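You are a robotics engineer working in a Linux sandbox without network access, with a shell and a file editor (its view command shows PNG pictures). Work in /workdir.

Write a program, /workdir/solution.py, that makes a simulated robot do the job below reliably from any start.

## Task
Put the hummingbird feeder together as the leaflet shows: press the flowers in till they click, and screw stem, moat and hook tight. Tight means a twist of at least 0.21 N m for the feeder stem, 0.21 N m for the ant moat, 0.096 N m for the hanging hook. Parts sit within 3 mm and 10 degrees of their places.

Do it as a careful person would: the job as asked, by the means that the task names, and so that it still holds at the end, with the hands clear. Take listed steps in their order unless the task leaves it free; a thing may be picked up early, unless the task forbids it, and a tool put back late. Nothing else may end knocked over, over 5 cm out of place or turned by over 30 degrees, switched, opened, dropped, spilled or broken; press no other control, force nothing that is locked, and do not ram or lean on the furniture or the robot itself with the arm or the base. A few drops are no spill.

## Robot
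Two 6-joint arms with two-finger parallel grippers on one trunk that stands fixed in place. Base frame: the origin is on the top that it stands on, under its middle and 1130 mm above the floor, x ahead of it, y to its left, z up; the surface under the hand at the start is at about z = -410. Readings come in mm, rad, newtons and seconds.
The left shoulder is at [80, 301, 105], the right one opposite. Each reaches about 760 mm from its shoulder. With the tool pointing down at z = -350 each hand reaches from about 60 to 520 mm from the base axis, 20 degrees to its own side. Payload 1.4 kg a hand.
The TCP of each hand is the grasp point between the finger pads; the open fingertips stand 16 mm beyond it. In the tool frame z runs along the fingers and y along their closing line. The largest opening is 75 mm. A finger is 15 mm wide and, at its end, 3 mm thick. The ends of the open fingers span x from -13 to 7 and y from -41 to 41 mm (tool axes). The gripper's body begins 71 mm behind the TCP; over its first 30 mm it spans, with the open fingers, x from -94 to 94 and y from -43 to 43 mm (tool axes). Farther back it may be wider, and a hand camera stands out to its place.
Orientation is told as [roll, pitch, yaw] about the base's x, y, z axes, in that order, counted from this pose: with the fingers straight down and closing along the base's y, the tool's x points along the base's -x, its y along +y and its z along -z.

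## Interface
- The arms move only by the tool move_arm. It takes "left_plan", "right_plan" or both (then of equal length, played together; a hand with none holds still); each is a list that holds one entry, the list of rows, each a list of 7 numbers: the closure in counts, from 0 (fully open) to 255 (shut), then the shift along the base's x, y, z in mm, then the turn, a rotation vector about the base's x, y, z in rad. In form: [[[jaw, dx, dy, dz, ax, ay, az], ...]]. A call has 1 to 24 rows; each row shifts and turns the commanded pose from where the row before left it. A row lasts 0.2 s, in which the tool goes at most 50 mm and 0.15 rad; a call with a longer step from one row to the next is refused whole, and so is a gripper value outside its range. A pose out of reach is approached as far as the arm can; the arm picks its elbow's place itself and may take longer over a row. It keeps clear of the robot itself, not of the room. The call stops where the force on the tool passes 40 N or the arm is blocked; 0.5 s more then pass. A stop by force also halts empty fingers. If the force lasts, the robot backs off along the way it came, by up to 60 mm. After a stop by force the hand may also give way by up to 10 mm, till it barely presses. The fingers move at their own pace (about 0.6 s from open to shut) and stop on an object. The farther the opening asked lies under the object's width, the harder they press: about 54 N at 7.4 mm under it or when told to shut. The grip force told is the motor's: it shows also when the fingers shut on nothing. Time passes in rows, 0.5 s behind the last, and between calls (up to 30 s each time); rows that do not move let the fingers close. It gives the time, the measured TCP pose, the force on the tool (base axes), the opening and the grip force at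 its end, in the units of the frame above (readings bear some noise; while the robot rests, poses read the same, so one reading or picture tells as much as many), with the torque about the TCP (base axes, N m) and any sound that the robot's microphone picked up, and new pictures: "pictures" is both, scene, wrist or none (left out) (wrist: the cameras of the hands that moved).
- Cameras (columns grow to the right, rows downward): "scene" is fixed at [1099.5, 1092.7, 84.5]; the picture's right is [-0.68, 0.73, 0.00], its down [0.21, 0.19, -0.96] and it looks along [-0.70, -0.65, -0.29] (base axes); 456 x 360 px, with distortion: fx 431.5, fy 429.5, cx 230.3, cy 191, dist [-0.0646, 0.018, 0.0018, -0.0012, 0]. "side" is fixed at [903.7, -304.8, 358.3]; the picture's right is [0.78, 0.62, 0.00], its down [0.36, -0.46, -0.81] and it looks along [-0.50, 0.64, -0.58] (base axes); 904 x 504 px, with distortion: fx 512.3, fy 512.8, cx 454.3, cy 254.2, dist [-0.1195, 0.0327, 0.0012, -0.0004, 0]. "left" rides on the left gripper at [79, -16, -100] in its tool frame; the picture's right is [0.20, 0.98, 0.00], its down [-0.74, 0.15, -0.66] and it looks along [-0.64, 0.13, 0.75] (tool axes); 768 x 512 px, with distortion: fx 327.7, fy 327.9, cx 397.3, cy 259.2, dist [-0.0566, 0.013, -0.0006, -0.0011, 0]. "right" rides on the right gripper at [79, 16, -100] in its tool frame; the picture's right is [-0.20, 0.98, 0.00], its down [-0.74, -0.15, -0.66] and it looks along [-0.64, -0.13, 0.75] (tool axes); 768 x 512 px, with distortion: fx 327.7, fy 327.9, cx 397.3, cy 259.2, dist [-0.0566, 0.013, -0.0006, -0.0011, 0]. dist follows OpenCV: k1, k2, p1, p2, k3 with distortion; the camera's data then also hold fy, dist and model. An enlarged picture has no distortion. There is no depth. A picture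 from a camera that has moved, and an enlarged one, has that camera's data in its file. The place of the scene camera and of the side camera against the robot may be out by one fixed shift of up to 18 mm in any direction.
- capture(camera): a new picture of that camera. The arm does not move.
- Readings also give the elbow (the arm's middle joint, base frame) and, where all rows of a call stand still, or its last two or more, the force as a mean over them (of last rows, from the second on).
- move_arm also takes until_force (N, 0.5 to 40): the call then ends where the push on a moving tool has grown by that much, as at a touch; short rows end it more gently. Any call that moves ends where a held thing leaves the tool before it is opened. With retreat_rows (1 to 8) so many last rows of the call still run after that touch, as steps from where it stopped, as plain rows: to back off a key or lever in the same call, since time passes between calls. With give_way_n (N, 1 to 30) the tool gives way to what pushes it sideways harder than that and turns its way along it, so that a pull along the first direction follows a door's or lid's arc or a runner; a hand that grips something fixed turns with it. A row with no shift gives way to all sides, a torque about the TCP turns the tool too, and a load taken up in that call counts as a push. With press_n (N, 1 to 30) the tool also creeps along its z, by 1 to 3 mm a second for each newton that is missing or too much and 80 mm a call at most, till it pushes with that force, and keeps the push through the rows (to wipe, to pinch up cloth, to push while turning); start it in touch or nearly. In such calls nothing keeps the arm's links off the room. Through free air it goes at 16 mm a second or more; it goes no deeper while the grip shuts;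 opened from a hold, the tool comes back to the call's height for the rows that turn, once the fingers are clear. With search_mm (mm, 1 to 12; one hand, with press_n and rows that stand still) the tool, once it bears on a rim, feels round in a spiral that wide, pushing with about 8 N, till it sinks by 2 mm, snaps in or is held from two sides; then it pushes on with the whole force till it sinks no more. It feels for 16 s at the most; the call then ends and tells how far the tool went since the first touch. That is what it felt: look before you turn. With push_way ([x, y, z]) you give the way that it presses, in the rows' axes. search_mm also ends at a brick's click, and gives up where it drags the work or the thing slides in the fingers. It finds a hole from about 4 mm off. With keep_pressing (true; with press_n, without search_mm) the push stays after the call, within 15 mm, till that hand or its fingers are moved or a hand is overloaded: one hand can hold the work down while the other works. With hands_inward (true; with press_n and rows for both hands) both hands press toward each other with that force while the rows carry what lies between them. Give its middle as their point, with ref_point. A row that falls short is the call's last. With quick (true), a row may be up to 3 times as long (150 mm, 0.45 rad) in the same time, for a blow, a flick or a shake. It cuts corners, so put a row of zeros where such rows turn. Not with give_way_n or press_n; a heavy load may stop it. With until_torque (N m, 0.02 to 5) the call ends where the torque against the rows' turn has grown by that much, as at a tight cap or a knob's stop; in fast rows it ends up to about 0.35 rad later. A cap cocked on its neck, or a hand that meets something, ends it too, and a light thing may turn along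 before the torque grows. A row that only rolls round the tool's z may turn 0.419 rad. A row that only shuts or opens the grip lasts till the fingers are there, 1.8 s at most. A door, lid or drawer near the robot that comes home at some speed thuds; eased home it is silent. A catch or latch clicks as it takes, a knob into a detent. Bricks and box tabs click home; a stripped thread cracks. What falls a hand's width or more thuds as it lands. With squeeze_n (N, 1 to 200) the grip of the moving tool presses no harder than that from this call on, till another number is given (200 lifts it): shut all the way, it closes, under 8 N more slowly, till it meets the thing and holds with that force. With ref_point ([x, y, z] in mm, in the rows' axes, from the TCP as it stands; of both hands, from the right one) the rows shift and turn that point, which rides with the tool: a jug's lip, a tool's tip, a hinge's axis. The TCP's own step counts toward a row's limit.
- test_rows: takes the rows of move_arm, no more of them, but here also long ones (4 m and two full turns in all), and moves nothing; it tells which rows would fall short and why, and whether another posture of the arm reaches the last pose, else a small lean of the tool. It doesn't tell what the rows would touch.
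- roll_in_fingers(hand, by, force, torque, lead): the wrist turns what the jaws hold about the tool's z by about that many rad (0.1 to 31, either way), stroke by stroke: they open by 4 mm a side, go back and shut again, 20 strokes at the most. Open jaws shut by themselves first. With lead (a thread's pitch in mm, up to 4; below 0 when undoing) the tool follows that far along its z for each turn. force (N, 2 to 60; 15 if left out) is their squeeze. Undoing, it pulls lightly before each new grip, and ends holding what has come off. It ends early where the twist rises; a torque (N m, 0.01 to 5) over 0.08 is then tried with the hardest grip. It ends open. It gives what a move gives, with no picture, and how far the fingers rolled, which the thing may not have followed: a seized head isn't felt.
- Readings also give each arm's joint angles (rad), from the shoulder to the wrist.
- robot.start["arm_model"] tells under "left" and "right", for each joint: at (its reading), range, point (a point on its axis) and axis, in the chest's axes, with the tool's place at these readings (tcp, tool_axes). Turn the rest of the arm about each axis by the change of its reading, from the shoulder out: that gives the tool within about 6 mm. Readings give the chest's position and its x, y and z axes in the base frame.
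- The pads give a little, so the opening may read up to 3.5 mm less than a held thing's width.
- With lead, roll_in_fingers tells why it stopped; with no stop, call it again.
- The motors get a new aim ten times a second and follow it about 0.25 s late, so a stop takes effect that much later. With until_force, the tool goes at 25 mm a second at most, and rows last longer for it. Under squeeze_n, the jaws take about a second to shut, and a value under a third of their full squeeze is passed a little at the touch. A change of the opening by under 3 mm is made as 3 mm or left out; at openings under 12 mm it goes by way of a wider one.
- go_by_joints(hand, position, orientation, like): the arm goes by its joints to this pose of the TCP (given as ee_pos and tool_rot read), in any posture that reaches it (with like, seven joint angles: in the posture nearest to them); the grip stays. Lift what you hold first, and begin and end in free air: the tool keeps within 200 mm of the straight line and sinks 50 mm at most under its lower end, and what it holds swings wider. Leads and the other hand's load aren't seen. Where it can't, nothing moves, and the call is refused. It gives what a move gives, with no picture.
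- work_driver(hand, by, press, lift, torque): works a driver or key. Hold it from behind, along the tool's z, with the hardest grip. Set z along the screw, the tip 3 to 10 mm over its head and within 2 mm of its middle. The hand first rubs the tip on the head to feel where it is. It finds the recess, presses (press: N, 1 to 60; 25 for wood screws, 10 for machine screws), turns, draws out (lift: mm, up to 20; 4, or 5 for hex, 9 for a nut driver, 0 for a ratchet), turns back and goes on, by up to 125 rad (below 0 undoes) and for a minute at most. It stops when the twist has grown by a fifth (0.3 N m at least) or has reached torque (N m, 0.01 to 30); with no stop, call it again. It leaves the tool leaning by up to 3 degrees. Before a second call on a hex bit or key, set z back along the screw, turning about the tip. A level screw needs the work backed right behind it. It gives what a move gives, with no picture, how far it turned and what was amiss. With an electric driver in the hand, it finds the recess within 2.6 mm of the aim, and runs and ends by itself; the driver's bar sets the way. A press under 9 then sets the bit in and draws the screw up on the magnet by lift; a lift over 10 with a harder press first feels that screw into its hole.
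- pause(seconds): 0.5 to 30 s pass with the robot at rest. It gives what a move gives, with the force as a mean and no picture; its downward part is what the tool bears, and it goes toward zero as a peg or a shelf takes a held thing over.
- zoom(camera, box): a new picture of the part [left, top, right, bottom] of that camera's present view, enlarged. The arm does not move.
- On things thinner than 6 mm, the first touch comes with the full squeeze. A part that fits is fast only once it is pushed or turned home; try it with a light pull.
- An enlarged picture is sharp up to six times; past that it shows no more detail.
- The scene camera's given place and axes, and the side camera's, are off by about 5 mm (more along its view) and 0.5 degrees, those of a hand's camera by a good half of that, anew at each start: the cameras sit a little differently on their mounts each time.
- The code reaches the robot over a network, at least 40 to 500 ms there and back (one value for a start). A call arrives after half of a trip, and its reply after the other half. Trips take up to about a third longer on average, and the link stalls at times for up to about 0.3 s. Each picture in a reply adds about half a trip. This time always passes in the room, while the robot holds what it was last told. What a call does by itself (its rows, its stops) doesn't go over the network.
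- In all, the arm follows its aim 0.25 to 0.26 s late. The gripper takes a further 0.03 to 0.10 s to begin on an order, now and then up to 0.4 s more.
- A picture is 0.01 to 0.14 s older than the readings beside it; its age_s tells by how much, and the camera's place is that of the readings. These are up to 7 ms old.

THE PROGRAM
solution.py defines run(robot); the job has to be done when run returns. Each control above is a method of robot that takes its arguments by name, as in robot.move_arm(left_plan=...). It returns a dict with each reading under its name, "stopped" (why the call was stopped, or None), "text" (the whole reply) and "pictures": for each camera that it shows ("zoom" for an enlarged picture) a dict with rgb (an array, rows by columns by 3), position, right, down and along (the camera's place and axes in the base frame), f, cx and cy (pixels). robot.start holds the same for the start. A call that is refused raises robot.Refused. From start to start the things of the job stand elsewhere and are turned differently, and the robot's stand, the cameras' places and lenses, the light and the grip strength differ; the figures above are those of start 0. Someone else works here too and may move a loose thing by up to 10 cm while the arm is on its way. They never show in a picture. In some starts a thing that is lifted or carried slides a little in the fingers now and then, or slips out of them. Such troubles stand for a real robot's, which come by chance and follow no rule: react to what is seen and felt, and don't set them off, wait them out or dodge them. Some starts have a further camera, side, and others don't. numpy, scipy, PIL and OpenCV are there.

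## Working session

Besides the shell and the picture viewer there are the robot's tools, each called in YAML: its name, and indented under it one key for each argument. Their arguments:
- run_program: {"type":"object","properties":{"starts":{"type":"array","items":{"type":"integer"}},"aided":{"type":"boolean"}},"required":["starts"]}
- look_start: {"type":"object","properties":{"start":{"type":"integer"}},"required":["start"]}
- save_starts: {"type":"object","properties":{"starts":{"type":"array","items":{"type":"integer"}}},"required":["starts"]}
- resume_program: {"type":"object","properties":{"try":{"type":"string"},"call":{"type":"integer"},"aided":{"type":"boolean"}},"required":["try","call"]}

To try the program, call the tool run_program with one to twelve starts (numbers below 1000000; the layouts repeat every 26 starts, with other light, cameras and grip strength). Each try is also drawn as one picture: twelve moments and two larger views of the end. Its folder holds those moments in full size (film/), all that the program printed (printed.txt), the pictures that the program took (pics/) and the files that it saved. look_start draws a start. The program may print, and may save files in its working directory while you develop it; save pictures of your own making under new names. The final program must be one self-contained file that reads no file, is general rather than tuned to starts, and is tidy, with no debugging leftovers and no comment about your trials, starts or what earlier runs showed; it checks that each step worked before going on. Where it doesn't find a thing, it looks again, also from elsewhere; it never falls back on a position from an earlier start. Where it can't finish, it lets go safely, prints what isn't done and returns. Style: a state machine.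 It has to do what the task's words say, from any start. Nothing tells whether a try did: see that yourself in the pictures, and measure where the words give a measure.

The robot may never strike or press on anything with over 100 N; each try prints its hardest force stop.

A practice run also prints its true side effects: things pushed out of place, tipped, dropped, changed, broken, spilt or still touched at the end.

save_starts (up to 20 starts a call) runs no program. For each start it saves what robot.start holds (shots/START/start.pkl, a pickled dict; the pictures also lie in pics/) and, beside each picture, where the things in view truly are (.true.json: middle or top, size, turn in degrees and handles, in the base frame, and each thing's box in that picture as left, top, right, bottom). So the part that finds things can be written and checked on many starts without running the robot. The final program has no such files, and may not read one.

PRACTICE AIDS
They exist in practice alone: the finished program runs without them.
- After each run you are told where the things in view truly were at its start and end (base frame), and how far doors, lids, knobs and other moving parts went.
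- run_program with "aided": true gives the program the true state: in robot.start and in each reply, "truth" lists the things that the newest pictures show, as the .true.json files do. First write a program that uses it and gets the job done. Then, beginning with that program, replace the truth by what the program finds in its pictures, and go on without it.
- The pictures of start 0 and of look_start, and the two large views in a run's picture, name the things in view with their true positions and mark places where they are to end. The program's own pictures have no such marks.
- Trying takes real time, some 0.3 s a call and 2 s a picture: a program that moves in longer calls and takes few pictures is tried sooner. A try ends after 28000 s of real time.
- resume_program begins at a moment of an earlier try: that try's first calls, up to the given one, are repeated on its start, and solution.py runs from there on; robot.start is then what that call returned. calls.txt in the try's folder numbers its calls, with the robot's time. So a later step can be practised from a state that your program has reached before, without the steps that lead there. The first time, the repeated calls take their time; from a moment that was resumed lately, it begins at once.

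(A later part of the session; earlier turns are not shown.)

run_program:
  starts: [0,29]
  aided: true

```text
start 0: the program ran to its end; ended at 2304 s after 1333 calls; force stops 0; side effects: none; picture: runs/020_start0/film.png
truly, at the start (base frame, mm): nectar dish middle [343.0, 367.0, -379.0], turned 89.0 degrees; perch ring middle [258.0, 118.0, -404.0], turned 116.0 degrees; insect guard middle [495.0, 176.0, -402.0], turned 92.0 degrees; feeder cover middle [308.0, 529.0, -398.0], turned 86.0 degrees; sun shade middle [368.0, 720.0, -393.0], turned 60.0 degrees; flower port middle [476.0, 516.0, -394.0], turned 97.0 degrees; flower port middle [471.0, 552.0, -394.0], turned 97.0 degrees; flower port middle [466.0, 587.0, -394.0], turned 97.0 degrees; flower port middle [436.0, 511.0, -394.0], turned 97.0 degrees; flower port middle [431.0, 546.0, -394.0], turned 97.0 degrees; flower port middle [427.0, 582.0, -394.0], turned 97.0 degrees; feeder stem middle [470.0, 305.0, -361.0], turned 86.0 degrees; ant moat middle [458.0, 17.0, -390.0], turned 87.0 degrees; hanging hook middle [521.0, 389.0, -381.0], turned 82.0 degrees
truly, at the end (base frame, mm): nectar dish middle [366.0, 382.0, -379.0], turned 72.0 degrees; perch ring middle [366.0, 382.0, -386.0], turned -170.0 degrees; insect guard middle [366.0, 382.0, -392.0], turned 102.0 degrees; feeder cover middle [366.0, 382.0, -370.0], turned 40.0 degrees; sun shade middle [365.0, 382.0, -288.0], turned 5.0 degrees; flower port middle [373.0, 343.0, -370.0], turned 86.0 degrees; flower port middle [336.0, 356.0, -370.0], turned 58.0 degrees; flower port middle [328.0, 395.0, -370.0], turned 51.0 degrees; flower port middle [359.0, 421.0, -370.0], turned 96.0 degrees; flower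 port middle [396.0, 408.0, -370.0], turned 142.0 degrees; flower port middle [404.0, 369.0, -370.0], turned 49.0 degrees; feeder stem middle [366.0, 382.0, -310.0], turned 69.0 degrees; ant moat middle [366.0, 382.0, -252.0], turned 115.0 degrees; hanging hook middle [366.0, 382.0, -212.0], turned -78.0 degrees
Not done: hook (the arm has no way there).

start 29: the program ran to its end; ended at 1998 s after 941 calls; force stops 0; side effects: none; picture: runs/020_start29/film.png
truly, at the start (base frame, mm): nectar dish middle [312.0, 325.0, -379.0], turned 83.0 degrees; perch ring middle [289.0, 49.0, -404.0], turned 119.0 degrees; insect guard middle [494.0, 123.0, -402.0], turned 101.0 degrees; feeder cover middle [291.0, 537.0, -398.0], turned 81.0 degrees; sun shade middle [365.0, 737.0, -393.0], turned 113.0 degrees; flower port middle [477.0, 484.0, -394.0], turned 95.0 degrees; flower port middle [474.0, 520.0, -394.0], turned 95.0 degrees; flower port middle [471.0, 556.0, -394.0], turned 95.0 degrees; flower port middle [438.0, 480.0, -394.0], turned 95.0 degrees; flower port middle [434.0, 516.0, -394.0], turned 95.0 degrees; flower port middle [431.0, 552.0, -394.0], turned 95.0 degrees; feeder stem middle [430.0, 266.0, -361.0], turned 57.0 degrees; ant moat middle [512.0, 7.0, -390.0], turned 89.0 degrees; hanging hook middle [454.0, 343.0, -381.0], turned 85.0 degrees
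truly, at the end (base frame, mm): nectar dish middle [325.0, 316.0, -379.0], turned 65.0 degrees; perch ring middle [325.0, 317.0, -386.0], turned -172.0 degrees; insect guard middle [325.0, 316.0, -392.0], turned 110.0 degrees; feeder cover middle [324.0, 316.0, -370.0], turned 24.0 degrees; sun shade middle [324.0, 316.0, -288.0], turned 47.0 degrees; flower port middle [320.0, 276.0, -370.0], turned 34.0 degrees; flower port middle [288.0, 300.0, -370.0], turned 154.0 degrees; flower port middle [329.0, 356.0, -370.0], turned 48.0 degrees; flower port middle [361.0, 332.0, -370.0], turned 82.0 degrees; flower port middle [357.0, 293.0, -370.0], turned 41.0 degrees; flower port middle [292.0, 340.0, -370.0], turned 45.0 degrees; feeder stem middle [325.0, 316.0, -310.0], turned 35.0 degrees; ant moat middle [325.0, 316.0, -252.0], turned 102.0 degrees; hanging hook middle [325.0, 316.0, -212.0], turned -89.0 degrees
Not done: hook (the arm has no way there).
```

```bash
cd /workdir; ls; ls dev; wc -l dev/p*.py; cat dev/nt.sh; cat dev/mk.sh; cat dev/d00_dev.py
```

```text
dev
pics
runs
shots
solution.py
start0
an17.py
an18.py
an19.py
an20.py
an21.py
an22.py
an23.py
an24.py
an25.py
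an26.py
an27.py
an28.py
an29.py
an30.py
an31.py
an32.py
d00_dev.py
dv.py
ex10.py
ex11.py
ex5.py
ex6.py
ex7.py
ex8.py
ex9.py
exh.py
mk.sh
nt.sh
old
p10_geom.py
p20_parts.py
p25_steps.py
p30_vision.py
p40_arm.py
p50_hand.py
p60_survey.py
p70_plan.py
p80_bench.py
p90_job.py
pics.py
replay.py
rp.py
tl.py
vt.py
   99 dev/p10_geom.py
  167 dev/p20_parts.py
    9 dev/p25_steps.py
  291 dev/p30_vision.py
  154 dev/p40_arm.py
  181 dev/p50_hand.py
   88 dev/p60_survey.py
  126 dev/p70_plan.py
  101 dev/p80_bench.py
  401 dev/p90_job.py
   10 dev/pics.py
 1627 total
#!/bin/bash
# nt.sh RUN_START : notes, squeezed
n=$(printf %03d ${1%_*}); sed -e 's/  */ /g' -e 's/\[ /[/g' -e 's/ \]/]/g' -e 's/ \[\]//g' /workdir/runs/${n}_start${1#*_}/notes.txt | cut -c1-${2:-230}
#!/bin/bash
cd /workdir/dev; cat p[0-9][0-9]_*.py d00_dev.py "$@" > ../solution.py

import pickle,traceback,time,sys,base64,zlib
np.set_printoptions(precision=2,suppress=True,linewidth=200)
NOTES=[];CALLS=[]
def note(*a):
    t=f"[{len(CALLS)}] "+" ".join(f"{x:.2f}" if isinstance(x,float) else str(x) for x in a);NOTES.append(t)
    if ECHO: print(t)
ECHO=False
def slim(r):
    r=dict(r)
    if r.get('pictures'):
        r['pictures']={k:dict(v,rgb=cv2.imencode('.png',np.ascontiguousarray(v['rgb'][:,:,::-1]),[cv2.IMWRITE_PNG_COMPRESSION,1])[1].tobytes()) for k,v in r['pictures'].items()}
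    return r
RESUME=None
def fatten(r):
    r=dict(r)
    if r.get('pictures'): r['pictures']={k:dict(v,rgb=cv2.imdecode(np.frombuffer(v['rgb'],np.uint8),1)[:,:,::-1].copy()) for k,v in r['pictures'].items()}
    return r
class Spy:
    def __init__(s,robot):
        s.robot=robot;s.start=robot.start;s.Refused=robot.Refused;s.old=[]
        if RESUME and not getattr(type(robot),'replay',0):
            st,calls=pickle.load(open('/workdir/runs/%s/calls.pkl'%RESUME[0],'rb'));s.start=fatten(st);s.old=calls[:RESUME[1]]
        s.truth=s.start.get('truth')
    def __getattr__(s,name):
        def call(**k):
            if len(CALLS)<len(s.old):
                n,kk,r=s.old[len(CALLS)];r=fatten(r)
                if n!=name or kk!=k: NOTES.append('[%d] DIFFERS'%len(CALLS))
                k=kk
            else: r=getattr(s.robot,name)(**k)
            CALLS.append((name,k,slim(r)))
            if r.get('truth'): s.truth=r['truth'];TRUTH[:]=r['truth']
            odd=[l for l in r.get('text','').split('\n') if l.startswith(('stopped','heard')) or 'out of reach' in l]
            if odd: note('!',odd)
            return r
        return call
def spied(fn):
    def run(robot):
        spy=Spy(robot)
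        try: fn(spy)
        except Exception: note(traceback.format_exc());print(NOTES[-1][-1200:])
        if not getattr(type(robot),'replay',0):
            pickle.dump((slim(spy.start),CALLS),open('calls.pkl','wb'));open('notes.txt','w').write("\n".join(NOTES)+"\n")
    return run
TRUTH=[]
def truth(part):
    T=[t for t in TRUTH if t['name'].split()[-1]==('port' if part.kind=='flower' else part.kind)]
    if not T: return ''
    t=min(T,key=lambda t:np.linalg.norm(np.array(t['centre'][:2])-part.pose.p[:2]))
    return "T(%d %d z%d y%d t%d)"%(*t['centre'][:2],np.mean(t['foot_top_z'])+410-part.height/2+0.5,t['yaw'],t['tilt'])
```

```bash
cd /workdir; cat dev/p90_job.py
```

```text
# ---------------------------------------------------------------- the job

State = enum.Enum("State", "SURVEY CHOOSE SEEK APPROACH GRASP CARRY INSERT PRESS RELEASE SCREW "
                           "TIGHTEN CHECK RECOVER FINISH GIVE_UP END")

SETBACKS = 7                               # how many a step may meet with
STROKE = 1.7                               # how far the hand rolls to either side, in rad
# Where to try next (mm along and across the heading) when a part does not go in.
PROBES = [(0, 0), (0, 0), (1.3, 0), (-1.3, 0), (0, 1.3), (0, -1.3), (2.5, 0.6), (-2.5, -0.6)]


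class Job:
    """The state machine. Each state is a method that returns the next state."""

    def __init__(self, robot):
        self.robot = robot
        self.hand = Hand(robot)
        self.bench = None
        self.steps = list(STEPS)
        self.ports = list(PORTS)
        self.part = None                   # the part that the step is about
        self.seat = None                   # how it sits in the fingers, while it is carried
        self.grasp_at = None
        self.turned = None                 # how far it has been screwed, once it is on its stud
        self.idle_twists = []
        self.seated = False
        self.setbacks = 0
        self.complaint = ""

    def run(self):
        park_right_arm(self.robot)
        state = State.SURVEY
        while state is not State.END:
            note("==", state.name, self.part and self.part.kind)
            try:
                state = getattr(self, state.name.lower())()
            except (Setback, self.robot.Refused) as setback:
                note("SETBACK", setback)
                self.complaint = str(setback)
                self.setbacks += 1
                if state in (State.FINISH, State.GIVE_UP):
                    state = State.END
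                else:
                    state = State.RECOVER if self.setbacks <= SETBACKS else State.GIVE_UP
        if self.steps:
            print(f"Not done: {', '.join(step.kind for step in self.steps)} ({self.complaint}).")
        else:
            print("The feeder is put together.")

    # ------------------------------------------------ helpers

    @property
    def step(self):
        return self.steps[0]

    @property
    def grip(self):
        return GRIPS[self.step.kind]

    @property
    def holding(self):
        return self.hand.closure > 250 and -4 < self.hand.opening - self.grip.width < 3 \
            and self.hand.opening > 1.2

    def place(self, height):
        """Where the part's foot belongs when it is at a height over the dish's."""
        feeder = self.bench.feeder
        if self.step.kind != "flower":
            return feeder[0].pose(UP * height)
        cover = next(part for part in feeder if part.kind == "cover")
        return cover.pose(self.ports[0]) + UP * (height - self.step.entry)

    def travel(self, pose):
        """Takes the hand, with what it carries, to a pose in free air."""
        hand = self.hand
        if hand.off(pose.shifted(UP * (hand.pose.p[2] - pose.p[2]))) > 12:
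            load = self.seat and Part(self.part.kind, self.seat)
            room = Room(hand, self.bench.things, hand.opening, load)
            hand.go(room.route(pose.shifted(UP * 9), self.bench.floor))
        hand.come_down(pose)

    def see_held(self, view):
        """Learns how the part sits in the fingers."""
        if not self.holding:
            raise Setback(f"the {self.part.kind} has slipped out of the fingers")
        part, tool, best = self.part, self.hand.pose, None
        spin = 0.1 if part.kind in ("flower", "cover") else 0.01
        for slack, shift, tilt in ((3, 1.0, 0.012), (12, 8.0, 0.15)):
            if best is None or best.share < 0.85:
                part.pose = tool @ self.seat
                result = fit(view, [part], self.bench.things, slack, shift, tilt, spin)
                note("   held", slack, result.share, (tool @ self.seat).step_to(result.pose)[:3], np.degrees((tool @ self.seat).step_to(result.pose)[3:5]), truth(part))
                if best is None or result.share > best.share + 0.08:
                    best = result
        if best.good:
            self.seat = tool.inverse @ best.pose
        part.pose = tool @ self.seat

    def roll(self, first, last, stride, lead=0.0):
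        """The postures that roll the upright hand about the part from one heading to another."""
        headings = np.linspace(first, last, int(abs(last - first) / stride) + 2)
        return self.hand.through(self.hand.goal, [
            grasp_pose(self.part, heading, 0).shifted(UP * lead * (heading - first) / 2 / np.pi)
            for heading in headings])

    def stroke_ends(self):
        """The heading of the hand now, and at the start and at the end of a stroke."""
        outward = self.hand.bearing(self.part.pose.p)
        start = STROKE
        if self.part.kind == "hook":
            start -= (outward + STROKE - self.part.pose.spin) % np.pi
        return (outward + wrap(heading_of(self.hand.pose) - outward), outward + start,
                outward - STROKE + 0.06)

    def follow_part(self):
        """Lets the part's pose follow the hand that turns it."""
        tool, part = self.hand.pose, self.part
        part.pose = Pose([*part.pose.p[:2], tool(PAD_END)[2] - self.grip.z],
                         turn(UP * heading_of(tool)))

    def let_go(self):
        self.hand.relax()
        self.hand.set_opening(self.grip.opening)
        self.seat = None

    def lift(self, height):
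        self.hand.move(self.hand.pose.shifted(UP * height))

    # ------------------------------------------------ states

    def survey(self):
        self.bench = Bench(*survey(self.hand))
        note("bench", [(p.kind, truth(p)) for p in self.bench.things], [p.kind for p in self.bench.unseen])
        return State.CHOOSE

    def choose(self):
        """Picks the part for the next step."""
        if not self.steps:
            return State.FINISH
        parts = [part for part in self.bench.loose if part.kind == self.step.kind]
        if not parts:
            return State.SEEK
        self.part = min(parts, key=lambda part: part.pose.p[0])
        return State.APPROACH

    def seek(self):
        """Looks over the whole table again, each time from other places."""
        hand, views = self.hand, []
        for bearing, distance, *rest in OVERVIEW:
            outlook = (bearing + 7 * (-1) ** self.setbacks, distance + 12 * self.setbacks, *rest)
            self.travel(outlook_pose(hand, outlook))
            views.append(hand.look())
        self.bench.seek(views)
        if not any(part.kind == self.step.kind for part in self.bench.loose):
            raise Setback(f"the {self.step.kind} is not in sight")
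        return State.CHOOSE

    def approach(self):
        """Brings the open hand over the part, looking at it from high up and then from close by."""
        hand, bench, part = self.hand, self.bench, self.part
        hand.set_opening(self.grip.opening)
        rise, pose = 80, None
        for _ in range(6):
            if rise == 80 or pose is None:
                room = Room(hand, but(bench.things, part), self.grip.opening)
                pose = best_posture(hand, room, grasp_choices(hand, part))
                if pose is None:
                    raise Setback(f"the hand cannot get at the {part.kind}")
            self.travel(pose.shifted(UP * rise))
            before, view = part.pose, hand.look()
            if part not in bench.see_loose(view, before.p):
                bench.loose.remove(part)
                bench.unseen.append(part)
                raise Setback(f"the {part.kind} is not where it was")
            if part.kind == "hook":
                find_spin(hand.look_closer(view, part.middle, 40), part)
            shift = part.pose.p - before.p
            note("look", rise, shift, np.degrees(part.pose.spin), "yaw", np.degrees(wrap(heading_of(pose) - hand.bearing(pose.p))), "tilt", np.degrees(np.arcsin(-pose.R[2, 0])), truth(part))
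            if np.linalg.norm(shift) > (25 if rise == 80 else 6):
                rise = 80
            elif rise == 80:
                rise, pose = 25, None
            else:
                self.grasp_at = pose.shifted(shift)
                return State.GRASP
        raise Setback(f"the {part.kind} does not keep its place")

    def grasp(self):
        """Takes the part, lifts it and sees how it sits in the fingers."""
        hand, part = self.hand, self.part
        hand.settle(self.grasp_at.shifted(UP * 11), 1.2)
        hand.move(self.grasp_at, 4)
        note("at grasp", hand.pose.step_to(self.grasp_at)[:3], truth(part))
        hand.set_opening(0)
        note("closed", hand.opening, truth(part))
        if not self.holding:
            raise Setback(f"the fingers missed the {part.kind}")
        if part.kind == "cover":
            part.show_ports()
        if part.kind == "hook":
            self.follow_part()
        self.seat = hand.pose.inverse @ part.pose
        self.bench.loose.remove(part)
        self.lift(45)
        self.see_held(hand.look())
        return State.CARRY

    def carry(self):
        """Brings the part over its place and finds the feeder there."""
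        hand, bench, step = self.hand, self.bench, self.step
        near = [part for part in bench.things if step.kind != "flower" or part.kind != "cover"]
        room = Room(hand, near, self.grip.width + 8)
        top = max(part.middle[2] + part.height / 2 for part in bench.feeder) - TABLE_Z
        for _ in range(4):
            place = self.place(step.home)
            pose = best_posture(hand, room, place_choices(hand, self.seat, Pose(place)))
            if pose is None:
                raise Setback(f"the hand cannot bring the {step.kind} to its place")
            self.travel(pose.shifted(UP * (top + 22 - step.home)))
            view = hand.look()
            self.see_held(view)
            if not bench.see_feeder(view, [self.part]):
                raise Setback("the feeder is not where it was")
            if np.linalg.norm(self.place(step.home) - place) < 15:
                return State.INSERT
        raise Setback("the feeder does not keep its place")

    def insert(self):
        """Lowers the part till it bears, and tries again close by if it did not go in."""
        hand, bench, step, part = self.hand, self.bench, self.step, self.part
        upright = part.pose.levelled().R
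        heading = turn(UP * heading_of(hand.pose))
        hand.sounds = ""

        def tool(height, probe=(0, 0)):
            return Pose(self.place(height) + heading @ [*probe, 0], upright) @ self.seat.inverse

        for probe in PROBES:
            hand.come_down(tool(step.entry + 9))
            view, before = hand.look(), self.place(0)
            self.see_held(view)
            if not bench.see_feeder(view, [part]) or np.linalg.norm(self.place(0) - before) > 10:
                return State.CARRY
            if part.radius < 30:
                view = hand.look_closer(view, self.place(step.entry + 4), 20)
                bench.see_feeder(view, [part], close=True)
            hand.settle(tool(step.entry + 2, probe), 0.6)
            for height in [step.entry - 2.5, *np.arange(step.entry - 6, step.rest - 9, -4)]:
                hand.move(tool(height, probe), 2)
                part.pose = hand.pose @ self.seat
                reached = part.pose.p[2] - self.place(0)[2]
                note("  lower", probe, height, part.pose.p - self.place(0), truth(part), hand.sounds)
                if reached > height + 2.3:
                    break
            if not self.holding:
                raise Setback(f"the {part.kind} has slipped out of the fingers")
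            if step.rest - 5 < reached < step.rest + 3.5:
                return State.PRESS if step.kind == "flower" else State.RELEASE
            hand.relax()
        raise Setback(f"the {part.kind} does not go in")

    def press(self):
        """Presses a flower in till it clicks."""
        hand = self.hand
        hand.relax()
        joints = hand.joints
        for force in (10, 15, 20, 25, 30, 34, 38, 48):
            if "snap" not in hand.sounds:
                hand.follow([joints] * 3, press=force)
                note("  press", force, (hand.pose @ self.seat).p - self.place(0), truth(self.part), hand.sounds)
        hand.follow([joints] * 2)
        if "snap" not in hand.sounds:
            raise Setback("the flower does not click")
        return State.RELEASE

    def release(self):
        """Leaves the part on the feeder."""
        part = self.part
        part.pose = Pose(self.place(self.step.rest), part.pose.levelled().R)
        self.let_go()
        self.bench.feeder.append(part)
        self.lift(45)
        if not self.step.twist:
            return State.CHECK
        self.turned, self.seated, self.idle_twists = 0.0, False, []
        return State.SCREW

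    def screw(self):
        """Takes a new grip on the part and turns it by one stroke, or till it meets its seat."""
        hand, part = self.hand, self.part
        if self.turned > 2 * np.pi * 1.7 * (self.step.rest - self.step.home) / PITCH:
            raise Setback(f"the {part.kind} does not come to its seat")
        now, start, end = self.stroke_ends()
        pose = grasp_pose(part, start, 0)
        if hand.pose.p[2] > pose.p[2] + 15:
            self.travel(pose.shifted(UP * 40))
        else:
            hand.go(self.roll(now, start, 0.1))
            hand.come_down(pose)
        view, before = hand.look(), part.pose.p
        if not self.bench.see_feeder(view) or np.linalg.norm(part.pose.p - before) > 10:
            raise Setback("the feeder is not where it was")
        self.bench.see_feeder(hand.look_closer(view, part.pose(UP * self.grip.z), 30), close=True)
        pose = grasp_pose(part, start, 0)
        hand.settle(pose, 1.0)
        hand.set_opening(0)
        note("regrip", hand.opening, hand.pose.step_to(pose)[:3], truth(part))
        if not self.holding:
            raise Setback(f"the fingers missed the {part.kind}")
        if self.seated:
            return State.TIGHTEN
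        path = self.roll(start, end, 0.05, PITCH)
        if not path:
            raise Setback("the hand cannot roll that far")
        hand.follow(path[:1] * 2, press=16, until_force=5)
        hand.follow(path[:1] * 2, press=16)
        for first in range(0, len(path), 24):
            if not self.seated:
                self.seated = not hand.follow(path[first:first + 24], press=16,
                                              until_torque=min(0.1, 0.7 * self.step.twist))
                self.idle_twists += [] if self.seated else [hand.twist]
                note("  stroke", self.seated, hand.twist, (hand.pose(PAD_END) - part.pose(UP * self.grip.z)), np.degrees(hand.pose.axis[:2]), truth(part), truth(self.bench.feeder[0]), hand.sounds)
        self.turned += start - self.stroke_ends()[0]
        hand.relax()
        part.pose = Pose(part.pose.p - UP * PITCH * (start - self.stroke_ends()[0]) / 2 / np.pi,
                         turn(UP * heading_of(hand.pose)))
        if self.seated:
            return State.TIGHTEN
        self.let_go()
        return State.SCREW

    def tighten(self):
        """Bears down, so that the dish does not turn along, and twists till it is tight."""
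        hand, step = self.hand, self.step
        idle = np.clip(np.median(self.idle_twists or [0.05]), 0.02, 0.07)
        now, _, end = self.stroke_ends()
        path, twists = self.roll(now, min(now, max(end - 0.1, now - 0.8)), 0.022), []
        hand.follow(path[:1] * 2, press=16)
        for joints in path:
            hand.follow([joints] * 2, press=30)
            twists.append(hand.twist - idle)
            note("  tighten", twists[-1], (hand.joints - hand.aim)[5] * 1000, truth(self.part), truth(self.bench.feeder[0]), hand.sounds)
            tight = len(twists) >= 4 and np.mean(twists[-4:]) > step.twist + 0.05
            if tight:
                break
        hand.follow([hand.goal] * 2)
        self.part.pose = Pose(self.place(step.home), turn(UP * heading_of(hand.pose)))
        self.let_go()
        if "crack" in hand.sounds:
            self.complaint = f"the thread of the {step.kind} has cracked"
            return State.GIVE_UP
        if not tight:
            self.turned += 0.8
            self.seated = np.mean(twists[-4:]) > 0.05
            return State.SCREW
        self.lift(45)
        return State.CHECK

    def check(self):
        """Sees whether the part is at its place, and ticks the step off."""
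        hand, bench, part = self.hand, self.bench, self.part
        view = hand.look()
        part.pose = Pose(self.place(self.step.home), part.pose.R)
        bench.see_feeder(view)
        trial = copy.copy(part)
        result = fit(view, [trial], but(bench.things, part), 4, 2.0, 0.02, 0.1)
        note("check", result.share, trial.pose.p - part.pose.p, np.degrees(trial.pose.axis[:2]), truth(part), truth(bench.feeder[0]))
        if part.kind == "flower":
            self.ports.pop(0)
        self.steps.pop(0)
        self.part, self.turned, self.setbacks = None, None, 0
        return State.CHOOSE

    def recover(self):
        """Gets clear after a setback and takes the step up again."""
        hand = self.hand
        hand.relax()
        if self.bench is None:
            return State.SURVEY
        if self.seat and self.holding:
            self.lift(50)
            return State.CARRY
        if self.seat:
            self.bench.unseen.append(standing(self.part.kind, (0, 0)))
        self.let_go()
        self.lift(60)
        return State.CHOOSE if self.turned is None else State.SCREW

    def finish(self):
        self.lift(60)
        return State.END

    def give_up(self):
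        self.let_go()
        self.lift(60)
        return State.END


def run(robot):
    Job(robot).run()
```

```bash
cd /workdir/dev; cat p10_geom.py p20_parts.py p25_steps.py
```

```text
import copy
import enum
import functools
import itertools
from collections import namedtuple

import cv2
import numpy as np
from scipy.optimize import least_squares
from scipy.spatial import ConvexHull
from scipy.spatial.transform import Rotation

UP = np.array([0.0, 0.0, 1.0])
DOWNWARD = np.diag([-1.0, 1.0, -1.0])      # tool axes with the fingers straight down
TABLE_Z = -410.0


# ---------------------------------------------------------------- geometry

def unit(v):
    v = np.asarray(v, float)
    return v / np.maximum(np.linalg.norm(v, axis=-1, keepdims=True), 1e-12)


def turn(rotvec):
    return cv2.Rodrigues(np.asarray(rotvec, float))[0]


def rotvec(matrix):
    return Rotation.from_matrix(matrix).as_rotvec()


def turn_onto(a, b):
    """The shortest turn that takes direction a to direction b."""
    axis = np.cross(a, b)
    return turn(unit(axis) * np.arctan2(np.linalg.norm(axis), np.dot(a, b)))


def wrap(angle, period=2 * np.pi):
    return (angle + period / 2) % period - period / 2


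def squared_up(columns):
    """The turn nearest to three roughly orthogonal axes."""
    u, _, v = np.linalg.svd(np.transpose(columns))
    return u @ v


def but(things, *left_out):
    return [thing for thing in things if thing not in left_out]


def circle(radius, z, count):
    angles = np.arange(count) * 2 * np.pi / count
    return np.c_[radius * np.cos(angles), radius * np.sin(angles), np.full(count, z)]


class Pose:
    """A rigid placement: axes R and origin p."""

    def __init__(self, p=(0, 0, 0), R=None):
        self.p = np.array(p, float)
        self.R = np.eye(3) if R is None else np.array(R, float)

    def __matmul__(self, other):
        R = self.R @ other.R
        return Pose(self.p + self.R @ other.p, 1.5 * R - 0.5 * R @ R.T @ R)     # keeps the axes square

    def __call__(self, points):
        return np.asarray(points, float) @ self.R.T + self.p

    @property
    def inverse(self):
        return Pose(-self.R.T @ self.p, self.R.T)

    @property
    def axis(self):
        return self.R[:, 2]

    @property
    def spin(self):
        return np.arctan2(self.R[1, 0], self.R[0, 0])

    def levelled(self, about=None):
        return self.turned(turn_onto(self.axis, UP), about)

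    def shifted(self, shift):
        return Pose(self.p + shift, self.R)

    def turned(self, R, about=None):
        about = self.p if about is None else about
        return Pose(about + R @ (self.p - about), R @ self.R)

    def nudged(self, step):
        return Pose(self.p + step[:3], turn(step[3:]) @ self.R)

    def step_to(self, other):
        return np.r_[other.p - self.p, rotvec(other.R @ self.R.T)]


# ---------------------------------------------------------------- the parts

# Colours are given relative to the table top's.
COLOURS = {
    "table": (1.0, 1.0, 1.0), "red": (0.9, 0.25, 0.32), "green": (0.3, 0.65, 0.45),
    "yellow": (1.15, 0.97, 0.38), "orange": (1.1, 0.6, 0.25), "brass": (0.75, 0.6, 0.22),
    "white": (1.15, 1.22, 1.38), "clear": (0.95, 1.0, 1.09), "dark": (0.25, 0.22, 0.25),
    "wood": (0.8, 0.65, 0.45),
}
COLOUR_NAMES = list(COLOURS)
PORTS = circle(40, 10, 6)                  # the mouths of the cover's holes


def lathe(colour, *outline, at=(0.0, 0.0)):
    """Segments (x, y, r0, z0, r1, z1, colour) of a surface turned about a vertical axis."""
    return [(*at, *a, *b, COLOUR_NAMES.index(colour)) for a, b in zip(outline, outline[1:])]


def stud(z, length):
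    return lathe("brass", (2.9, z), (2.9, z + length - 1), (2, z + length), (0, z + length))


def petals():
    return sum((lathe("yellow", (0, 12.8), (5.3, 12.8), (5.3, 21), (0, 21), at=point[:2])
                for point in circle(7.3, 0, 5)), [])


# Each shape stands on its own z = 0, sizes in mm.
SHAPES = {name: np.array(segments) for name, segments in {
    "dish": lathe("clear", (56, 0), (60, 3), (60, 13), (66, 15), (66, 17), (60, 17), (60, 34),
                  (58, 34), (58, 3), (0, 3))
    + lathe("red", (11.8, 3), (11.8, 10), (8, 10), (8, 47), (5.5, 50), (0, 50)) + stud(50, 12),
    "ring": lathe("red", (62.2, 0), (64.8, 0), (65.6, 2), (65.6, 10), (65, 11), (61.7, 11),
                  (61.7, 2), (62.2, 0))
    + lathe("red", (86.4, 0), (90.3, 0), (90.3, 4), (89.3, 5), (86, 5), (86.4, 0)),
    "guard": lathe("white", (8.5, 0), (52, 0), (52, 3), (13, 3), (13, 15), (12, 16), (8.5, 16),
                   (8.5, 0)),
    "cover": lathe("red", (8.5, 7), (56, 7), (56, 0), (57.5, 0), (57.5, 6), (64, 6), (64, 9),
                   (63, 10), (14, 10), (14, 23), (13, 24), (8.5, 24), (8.5, 7)),
    "flower": lathe("yellow", (0, 0), (4, 0), (4.5, 1), (4.5, 12.8))
    + lathe("yellow", (5, 21), (0, 21)) + petals()
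    + lathe("orange", (4.5, 21.1), (0, 21.1)) + lathe("dark", (1.5, 21.2), (0, 21.2)),
    "stem": lathe("red", (0, 0), (12.5, 0), (13, 15), (5, 23), (5, 67), (11, 73), (11, 75), (4, 75),
                  (4, 85), (0, 85)) + stud(85, 12),
    "shade": lathe("green", (4.6, 22), (67, 0), (69, 0), (69, 1.5), (40, 16), (13, 25), (13, 34),
                   (4.6, 34), (4.6, 22)),
    "moat": lathe("red", (0, 0), (21, 0), (24, 3), (24, 25), (23, 26), (21.5, 26), (21.5, 3), (7, 3),
                  (7, 29), (0, 29)) + stud(29, 10),
    "hook": lathe("brass", (0, 0), (9.7, 0), (10, 12.5), (1.8, 15.5), (1.8, 27), (0, 27)),
}.items()}

# What tells how a part is turned: points, the colour they have or lack, and the part's symmetry.
WIRE = np.array([(13.2 * np.cos(a), 0, 44 + 13.2 * np.sin(a)) for a in np.linspace(-1.1, 3.2, 24)])
MARKS = {
    "ring": (np.vstack([circle(r, 4, 6) for r in (72, 76, 80)]), "red", 1, 6),
    "cover": (np.vstack([circle(r, 8, 6) for r in (38.5, 40, 41.5)]), "red", -1, 6),
    "flower": (np.vstack([circle(r, 21, 5) for r in (10.5, 11.5)]), "yellow", 1, 5),
    "hook": (WIRE, "brass", 1, 1),
}


@functools.cache
def surface(kind):
    """Points all over a shape, for telling what the hand would touch."""
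    points = [WIRE @ turn(UP * a).T for a in np.arange(8) * np.pi / 4] if kind == "hook" else []
    for x, y, r0, z0, r1, z1, _ in SHAPES[kind]:
        for r, z in np.linspace((r0, z0), (r1, z1), int(np.hypot(r1 - r0, z1 - z0) / 7) + 2):
            points.append(circle(r, z, int(min(2 * r, 8 + r)) + 1) + [x, y, 0])
    return np.unique(np.vstack(points).round(1), axis=0)


class Part:
    def __init__(self, kind, pose):
        self.kind = kind
        self.pose = pose
        self.shape = SHAPES[kind]
        self.height = self.shape[:, [3, 5]].max()
        self.radius = np.max(self.shape[:, [2, 4]].max(1) + np.hypot(*self.shape[:, :2].T))
        self.size = np.hypot(self.radius, self.height / 2)
        self.ported = False

    def show_ports(self):
        """Adds the holes to the cover's shape, once it is known how the cover is turned."""
        walls = [lathe("red", (4.8, 7), (4.8, 9.4), (5.4, 10), at=point[:2]) for point in PORTS]
        self.shape, self.ported = np.vstack([SHAPES[self.kind], *walls]), True

    @property
    def middle(self):
        return self.pose([0, 0, self.height / 2])

    def cast(self, eye, rays):
        """How far each ray from eye runs till it meets the part, and the colour there."""
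        x, y, r0, z0, r1, z1, colour = self.shape.T
        o = self.pose.inverse(eye)
        d = rays @ self.pose.R
        dx, dy, dz = d[:, :1], d[:, 1:2], d[:, 2:]
        ox, oy = o[0] - x, o[1] - y
        flat = z0 == z1
        slope = (r1 - r0) / np.where(flat, 1, z1 - z0)
        radius = r0 + slope * (o[2] - z0)
        a = dx ** 2 + dy ** 2 - (slope * dz) ** 2
        b = ox * dx + oy * dy - radius * slope * dz
        c = ox ** 2 + oy ** 2 - radius ** 2
        with np.errstate(divide="ignore", invalid="ignore"):
            t = (z0 - o[2]) / dz
            where = ox + t * dx + 1j * (oy + t * dy)
            hit = flat & (t > 0) & ((np.abs(where) - r0) * (np.abs(where) - r1) <= 0)
            if self.ported:
                folded = np.abs(where) * np.exp(1j * wrap(np.angle(where), np.pi / 3))
                hit &= np.abs(folded - PORTS[0, 0]) > np.where(z0 < 10, 4.8, 5.4)
            reach = np.where(hit, t, np.inf)
            root = np.sqrt(b * b - a * c)
            for t in ((-b - root) / a, (-b + root) / a):
                z = o[2] + t * dz
                hit = ~flat & (t > 0) & ((z - z0) * (z - z1) <= 0)
                reach = np.minimum(reach, np.where(hit, t, np.inf))
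        return reach.min(1), colour[reach.argmin(1)].astype(int)

    def contours(self, eye, spacing):
        """Points and tangents on the creases and on the outlines as seen from eye."""
        o = self.pose.inverse(eye)
        points, tangents = [], []
        rims = np.unique(np.r_[self.shape[:, :4], self.shape[:, [0, 1, 4, 5]]], axis=0)
        for x, y, r, z in rims[rims[:, 2] > 0]:
            a = np.linspace(0, 2 * np.pi, max(16, int(2 * np.pi * r / spacing)), endpoint=False)
            points.append(np.c_[x + r * np.cos(a), y + r * np.sin(a), 0 * a + z])
            tangents.append(np.c_[-np.sin(a), np.cos(a), 0 * a])
        for x, y, r0, z0, r1, z1, _ in self.shape:
            if z0 == z1:
                continue
            cosine = (r0 + (r1 - r0) / (z1 - z0) * (o[2] - z0)) / np.hypot(o[0] - x, o[1] - y)
            count = int(np.hypot(r1 - r0, z1 - z0) / spacing + 0.5)
            if abs(cosine) >= 1 or not count:
                continue
            share = (np.arange(count)[:, None] + 0.5) / count
            for side in (-1, 1):
                a = np.arctan2(o[1] - y, o[0] - x) + side * np.arccos(cosine)
                ends = np.array([[x + r * np.cos(a), y + r * np.sin(a), z]
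                                 for r, z in ((r0, z0), (r1, z1))])
                points.append(ends[0] + share * (ends[1] - ends[0]))
                tangents.append(np.tile(unit(ends[1] - ends[0]), (count, 1)))
        return self.pose(np.vstack(points)), np.vstack(tangents) @ self.pose.R.T


def extent(parts):
    """The middle and the radius of a ball round some parts."""
    largest = max(parts, key=lambda part: part.size)
    return largest.middle, max(np.hypot(np.linalg.norm(part.middle - largest.middle), part.size)
                               for part in parts)


def first_hit(parts, eye, rays):
    """Distance, colour and part index of what each ray meets first (the table if nothing)."""
    reach = np.full(len(rays), np.inf)
    colour = np.zeros(len(rays), int)
    which = np.full(len(rays), -1)
    for index, part in enumerate(parts):
        miss = np.linalg.norm(np.cross(rays, part.middle - eye), axis=1)
        near = np.flatnonzero(miss < part.size + 1)
        if len(near):
            t, c = part.cast(eye, rays[near])
            nearer = t < reach[near]
            hit = near[nearer]
            reach[hit], colour[hit], which[hit] = t[nearer], c[nearer], index
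    return reach, colour, which


# The leaflet's steps. Heights are those of a part's foot over the dish's: where it meets its mate,
# where it comes to rest when slid on, and where it is home. twist is what counts as tight.
Step = namedtuple("Step", "kind entry rest home twist")
STEPS = [Step("ring", 34, 18, 18, 0), Step("guard", 50, 10, 10, 0), Step("cover", 44, 28, 28, 0),
         *[Step("flower", 38, 30, 29, 0)] * len(PORTS),
         Step("stem", 62, 55, 52, 0.21), Step("shade", 127, 105, 105, 0),
         Step("moat", 149, 142, 139, 0.21), Step("hook", 178, 171, 168, 0.096)]
PITCH = 1.0
```

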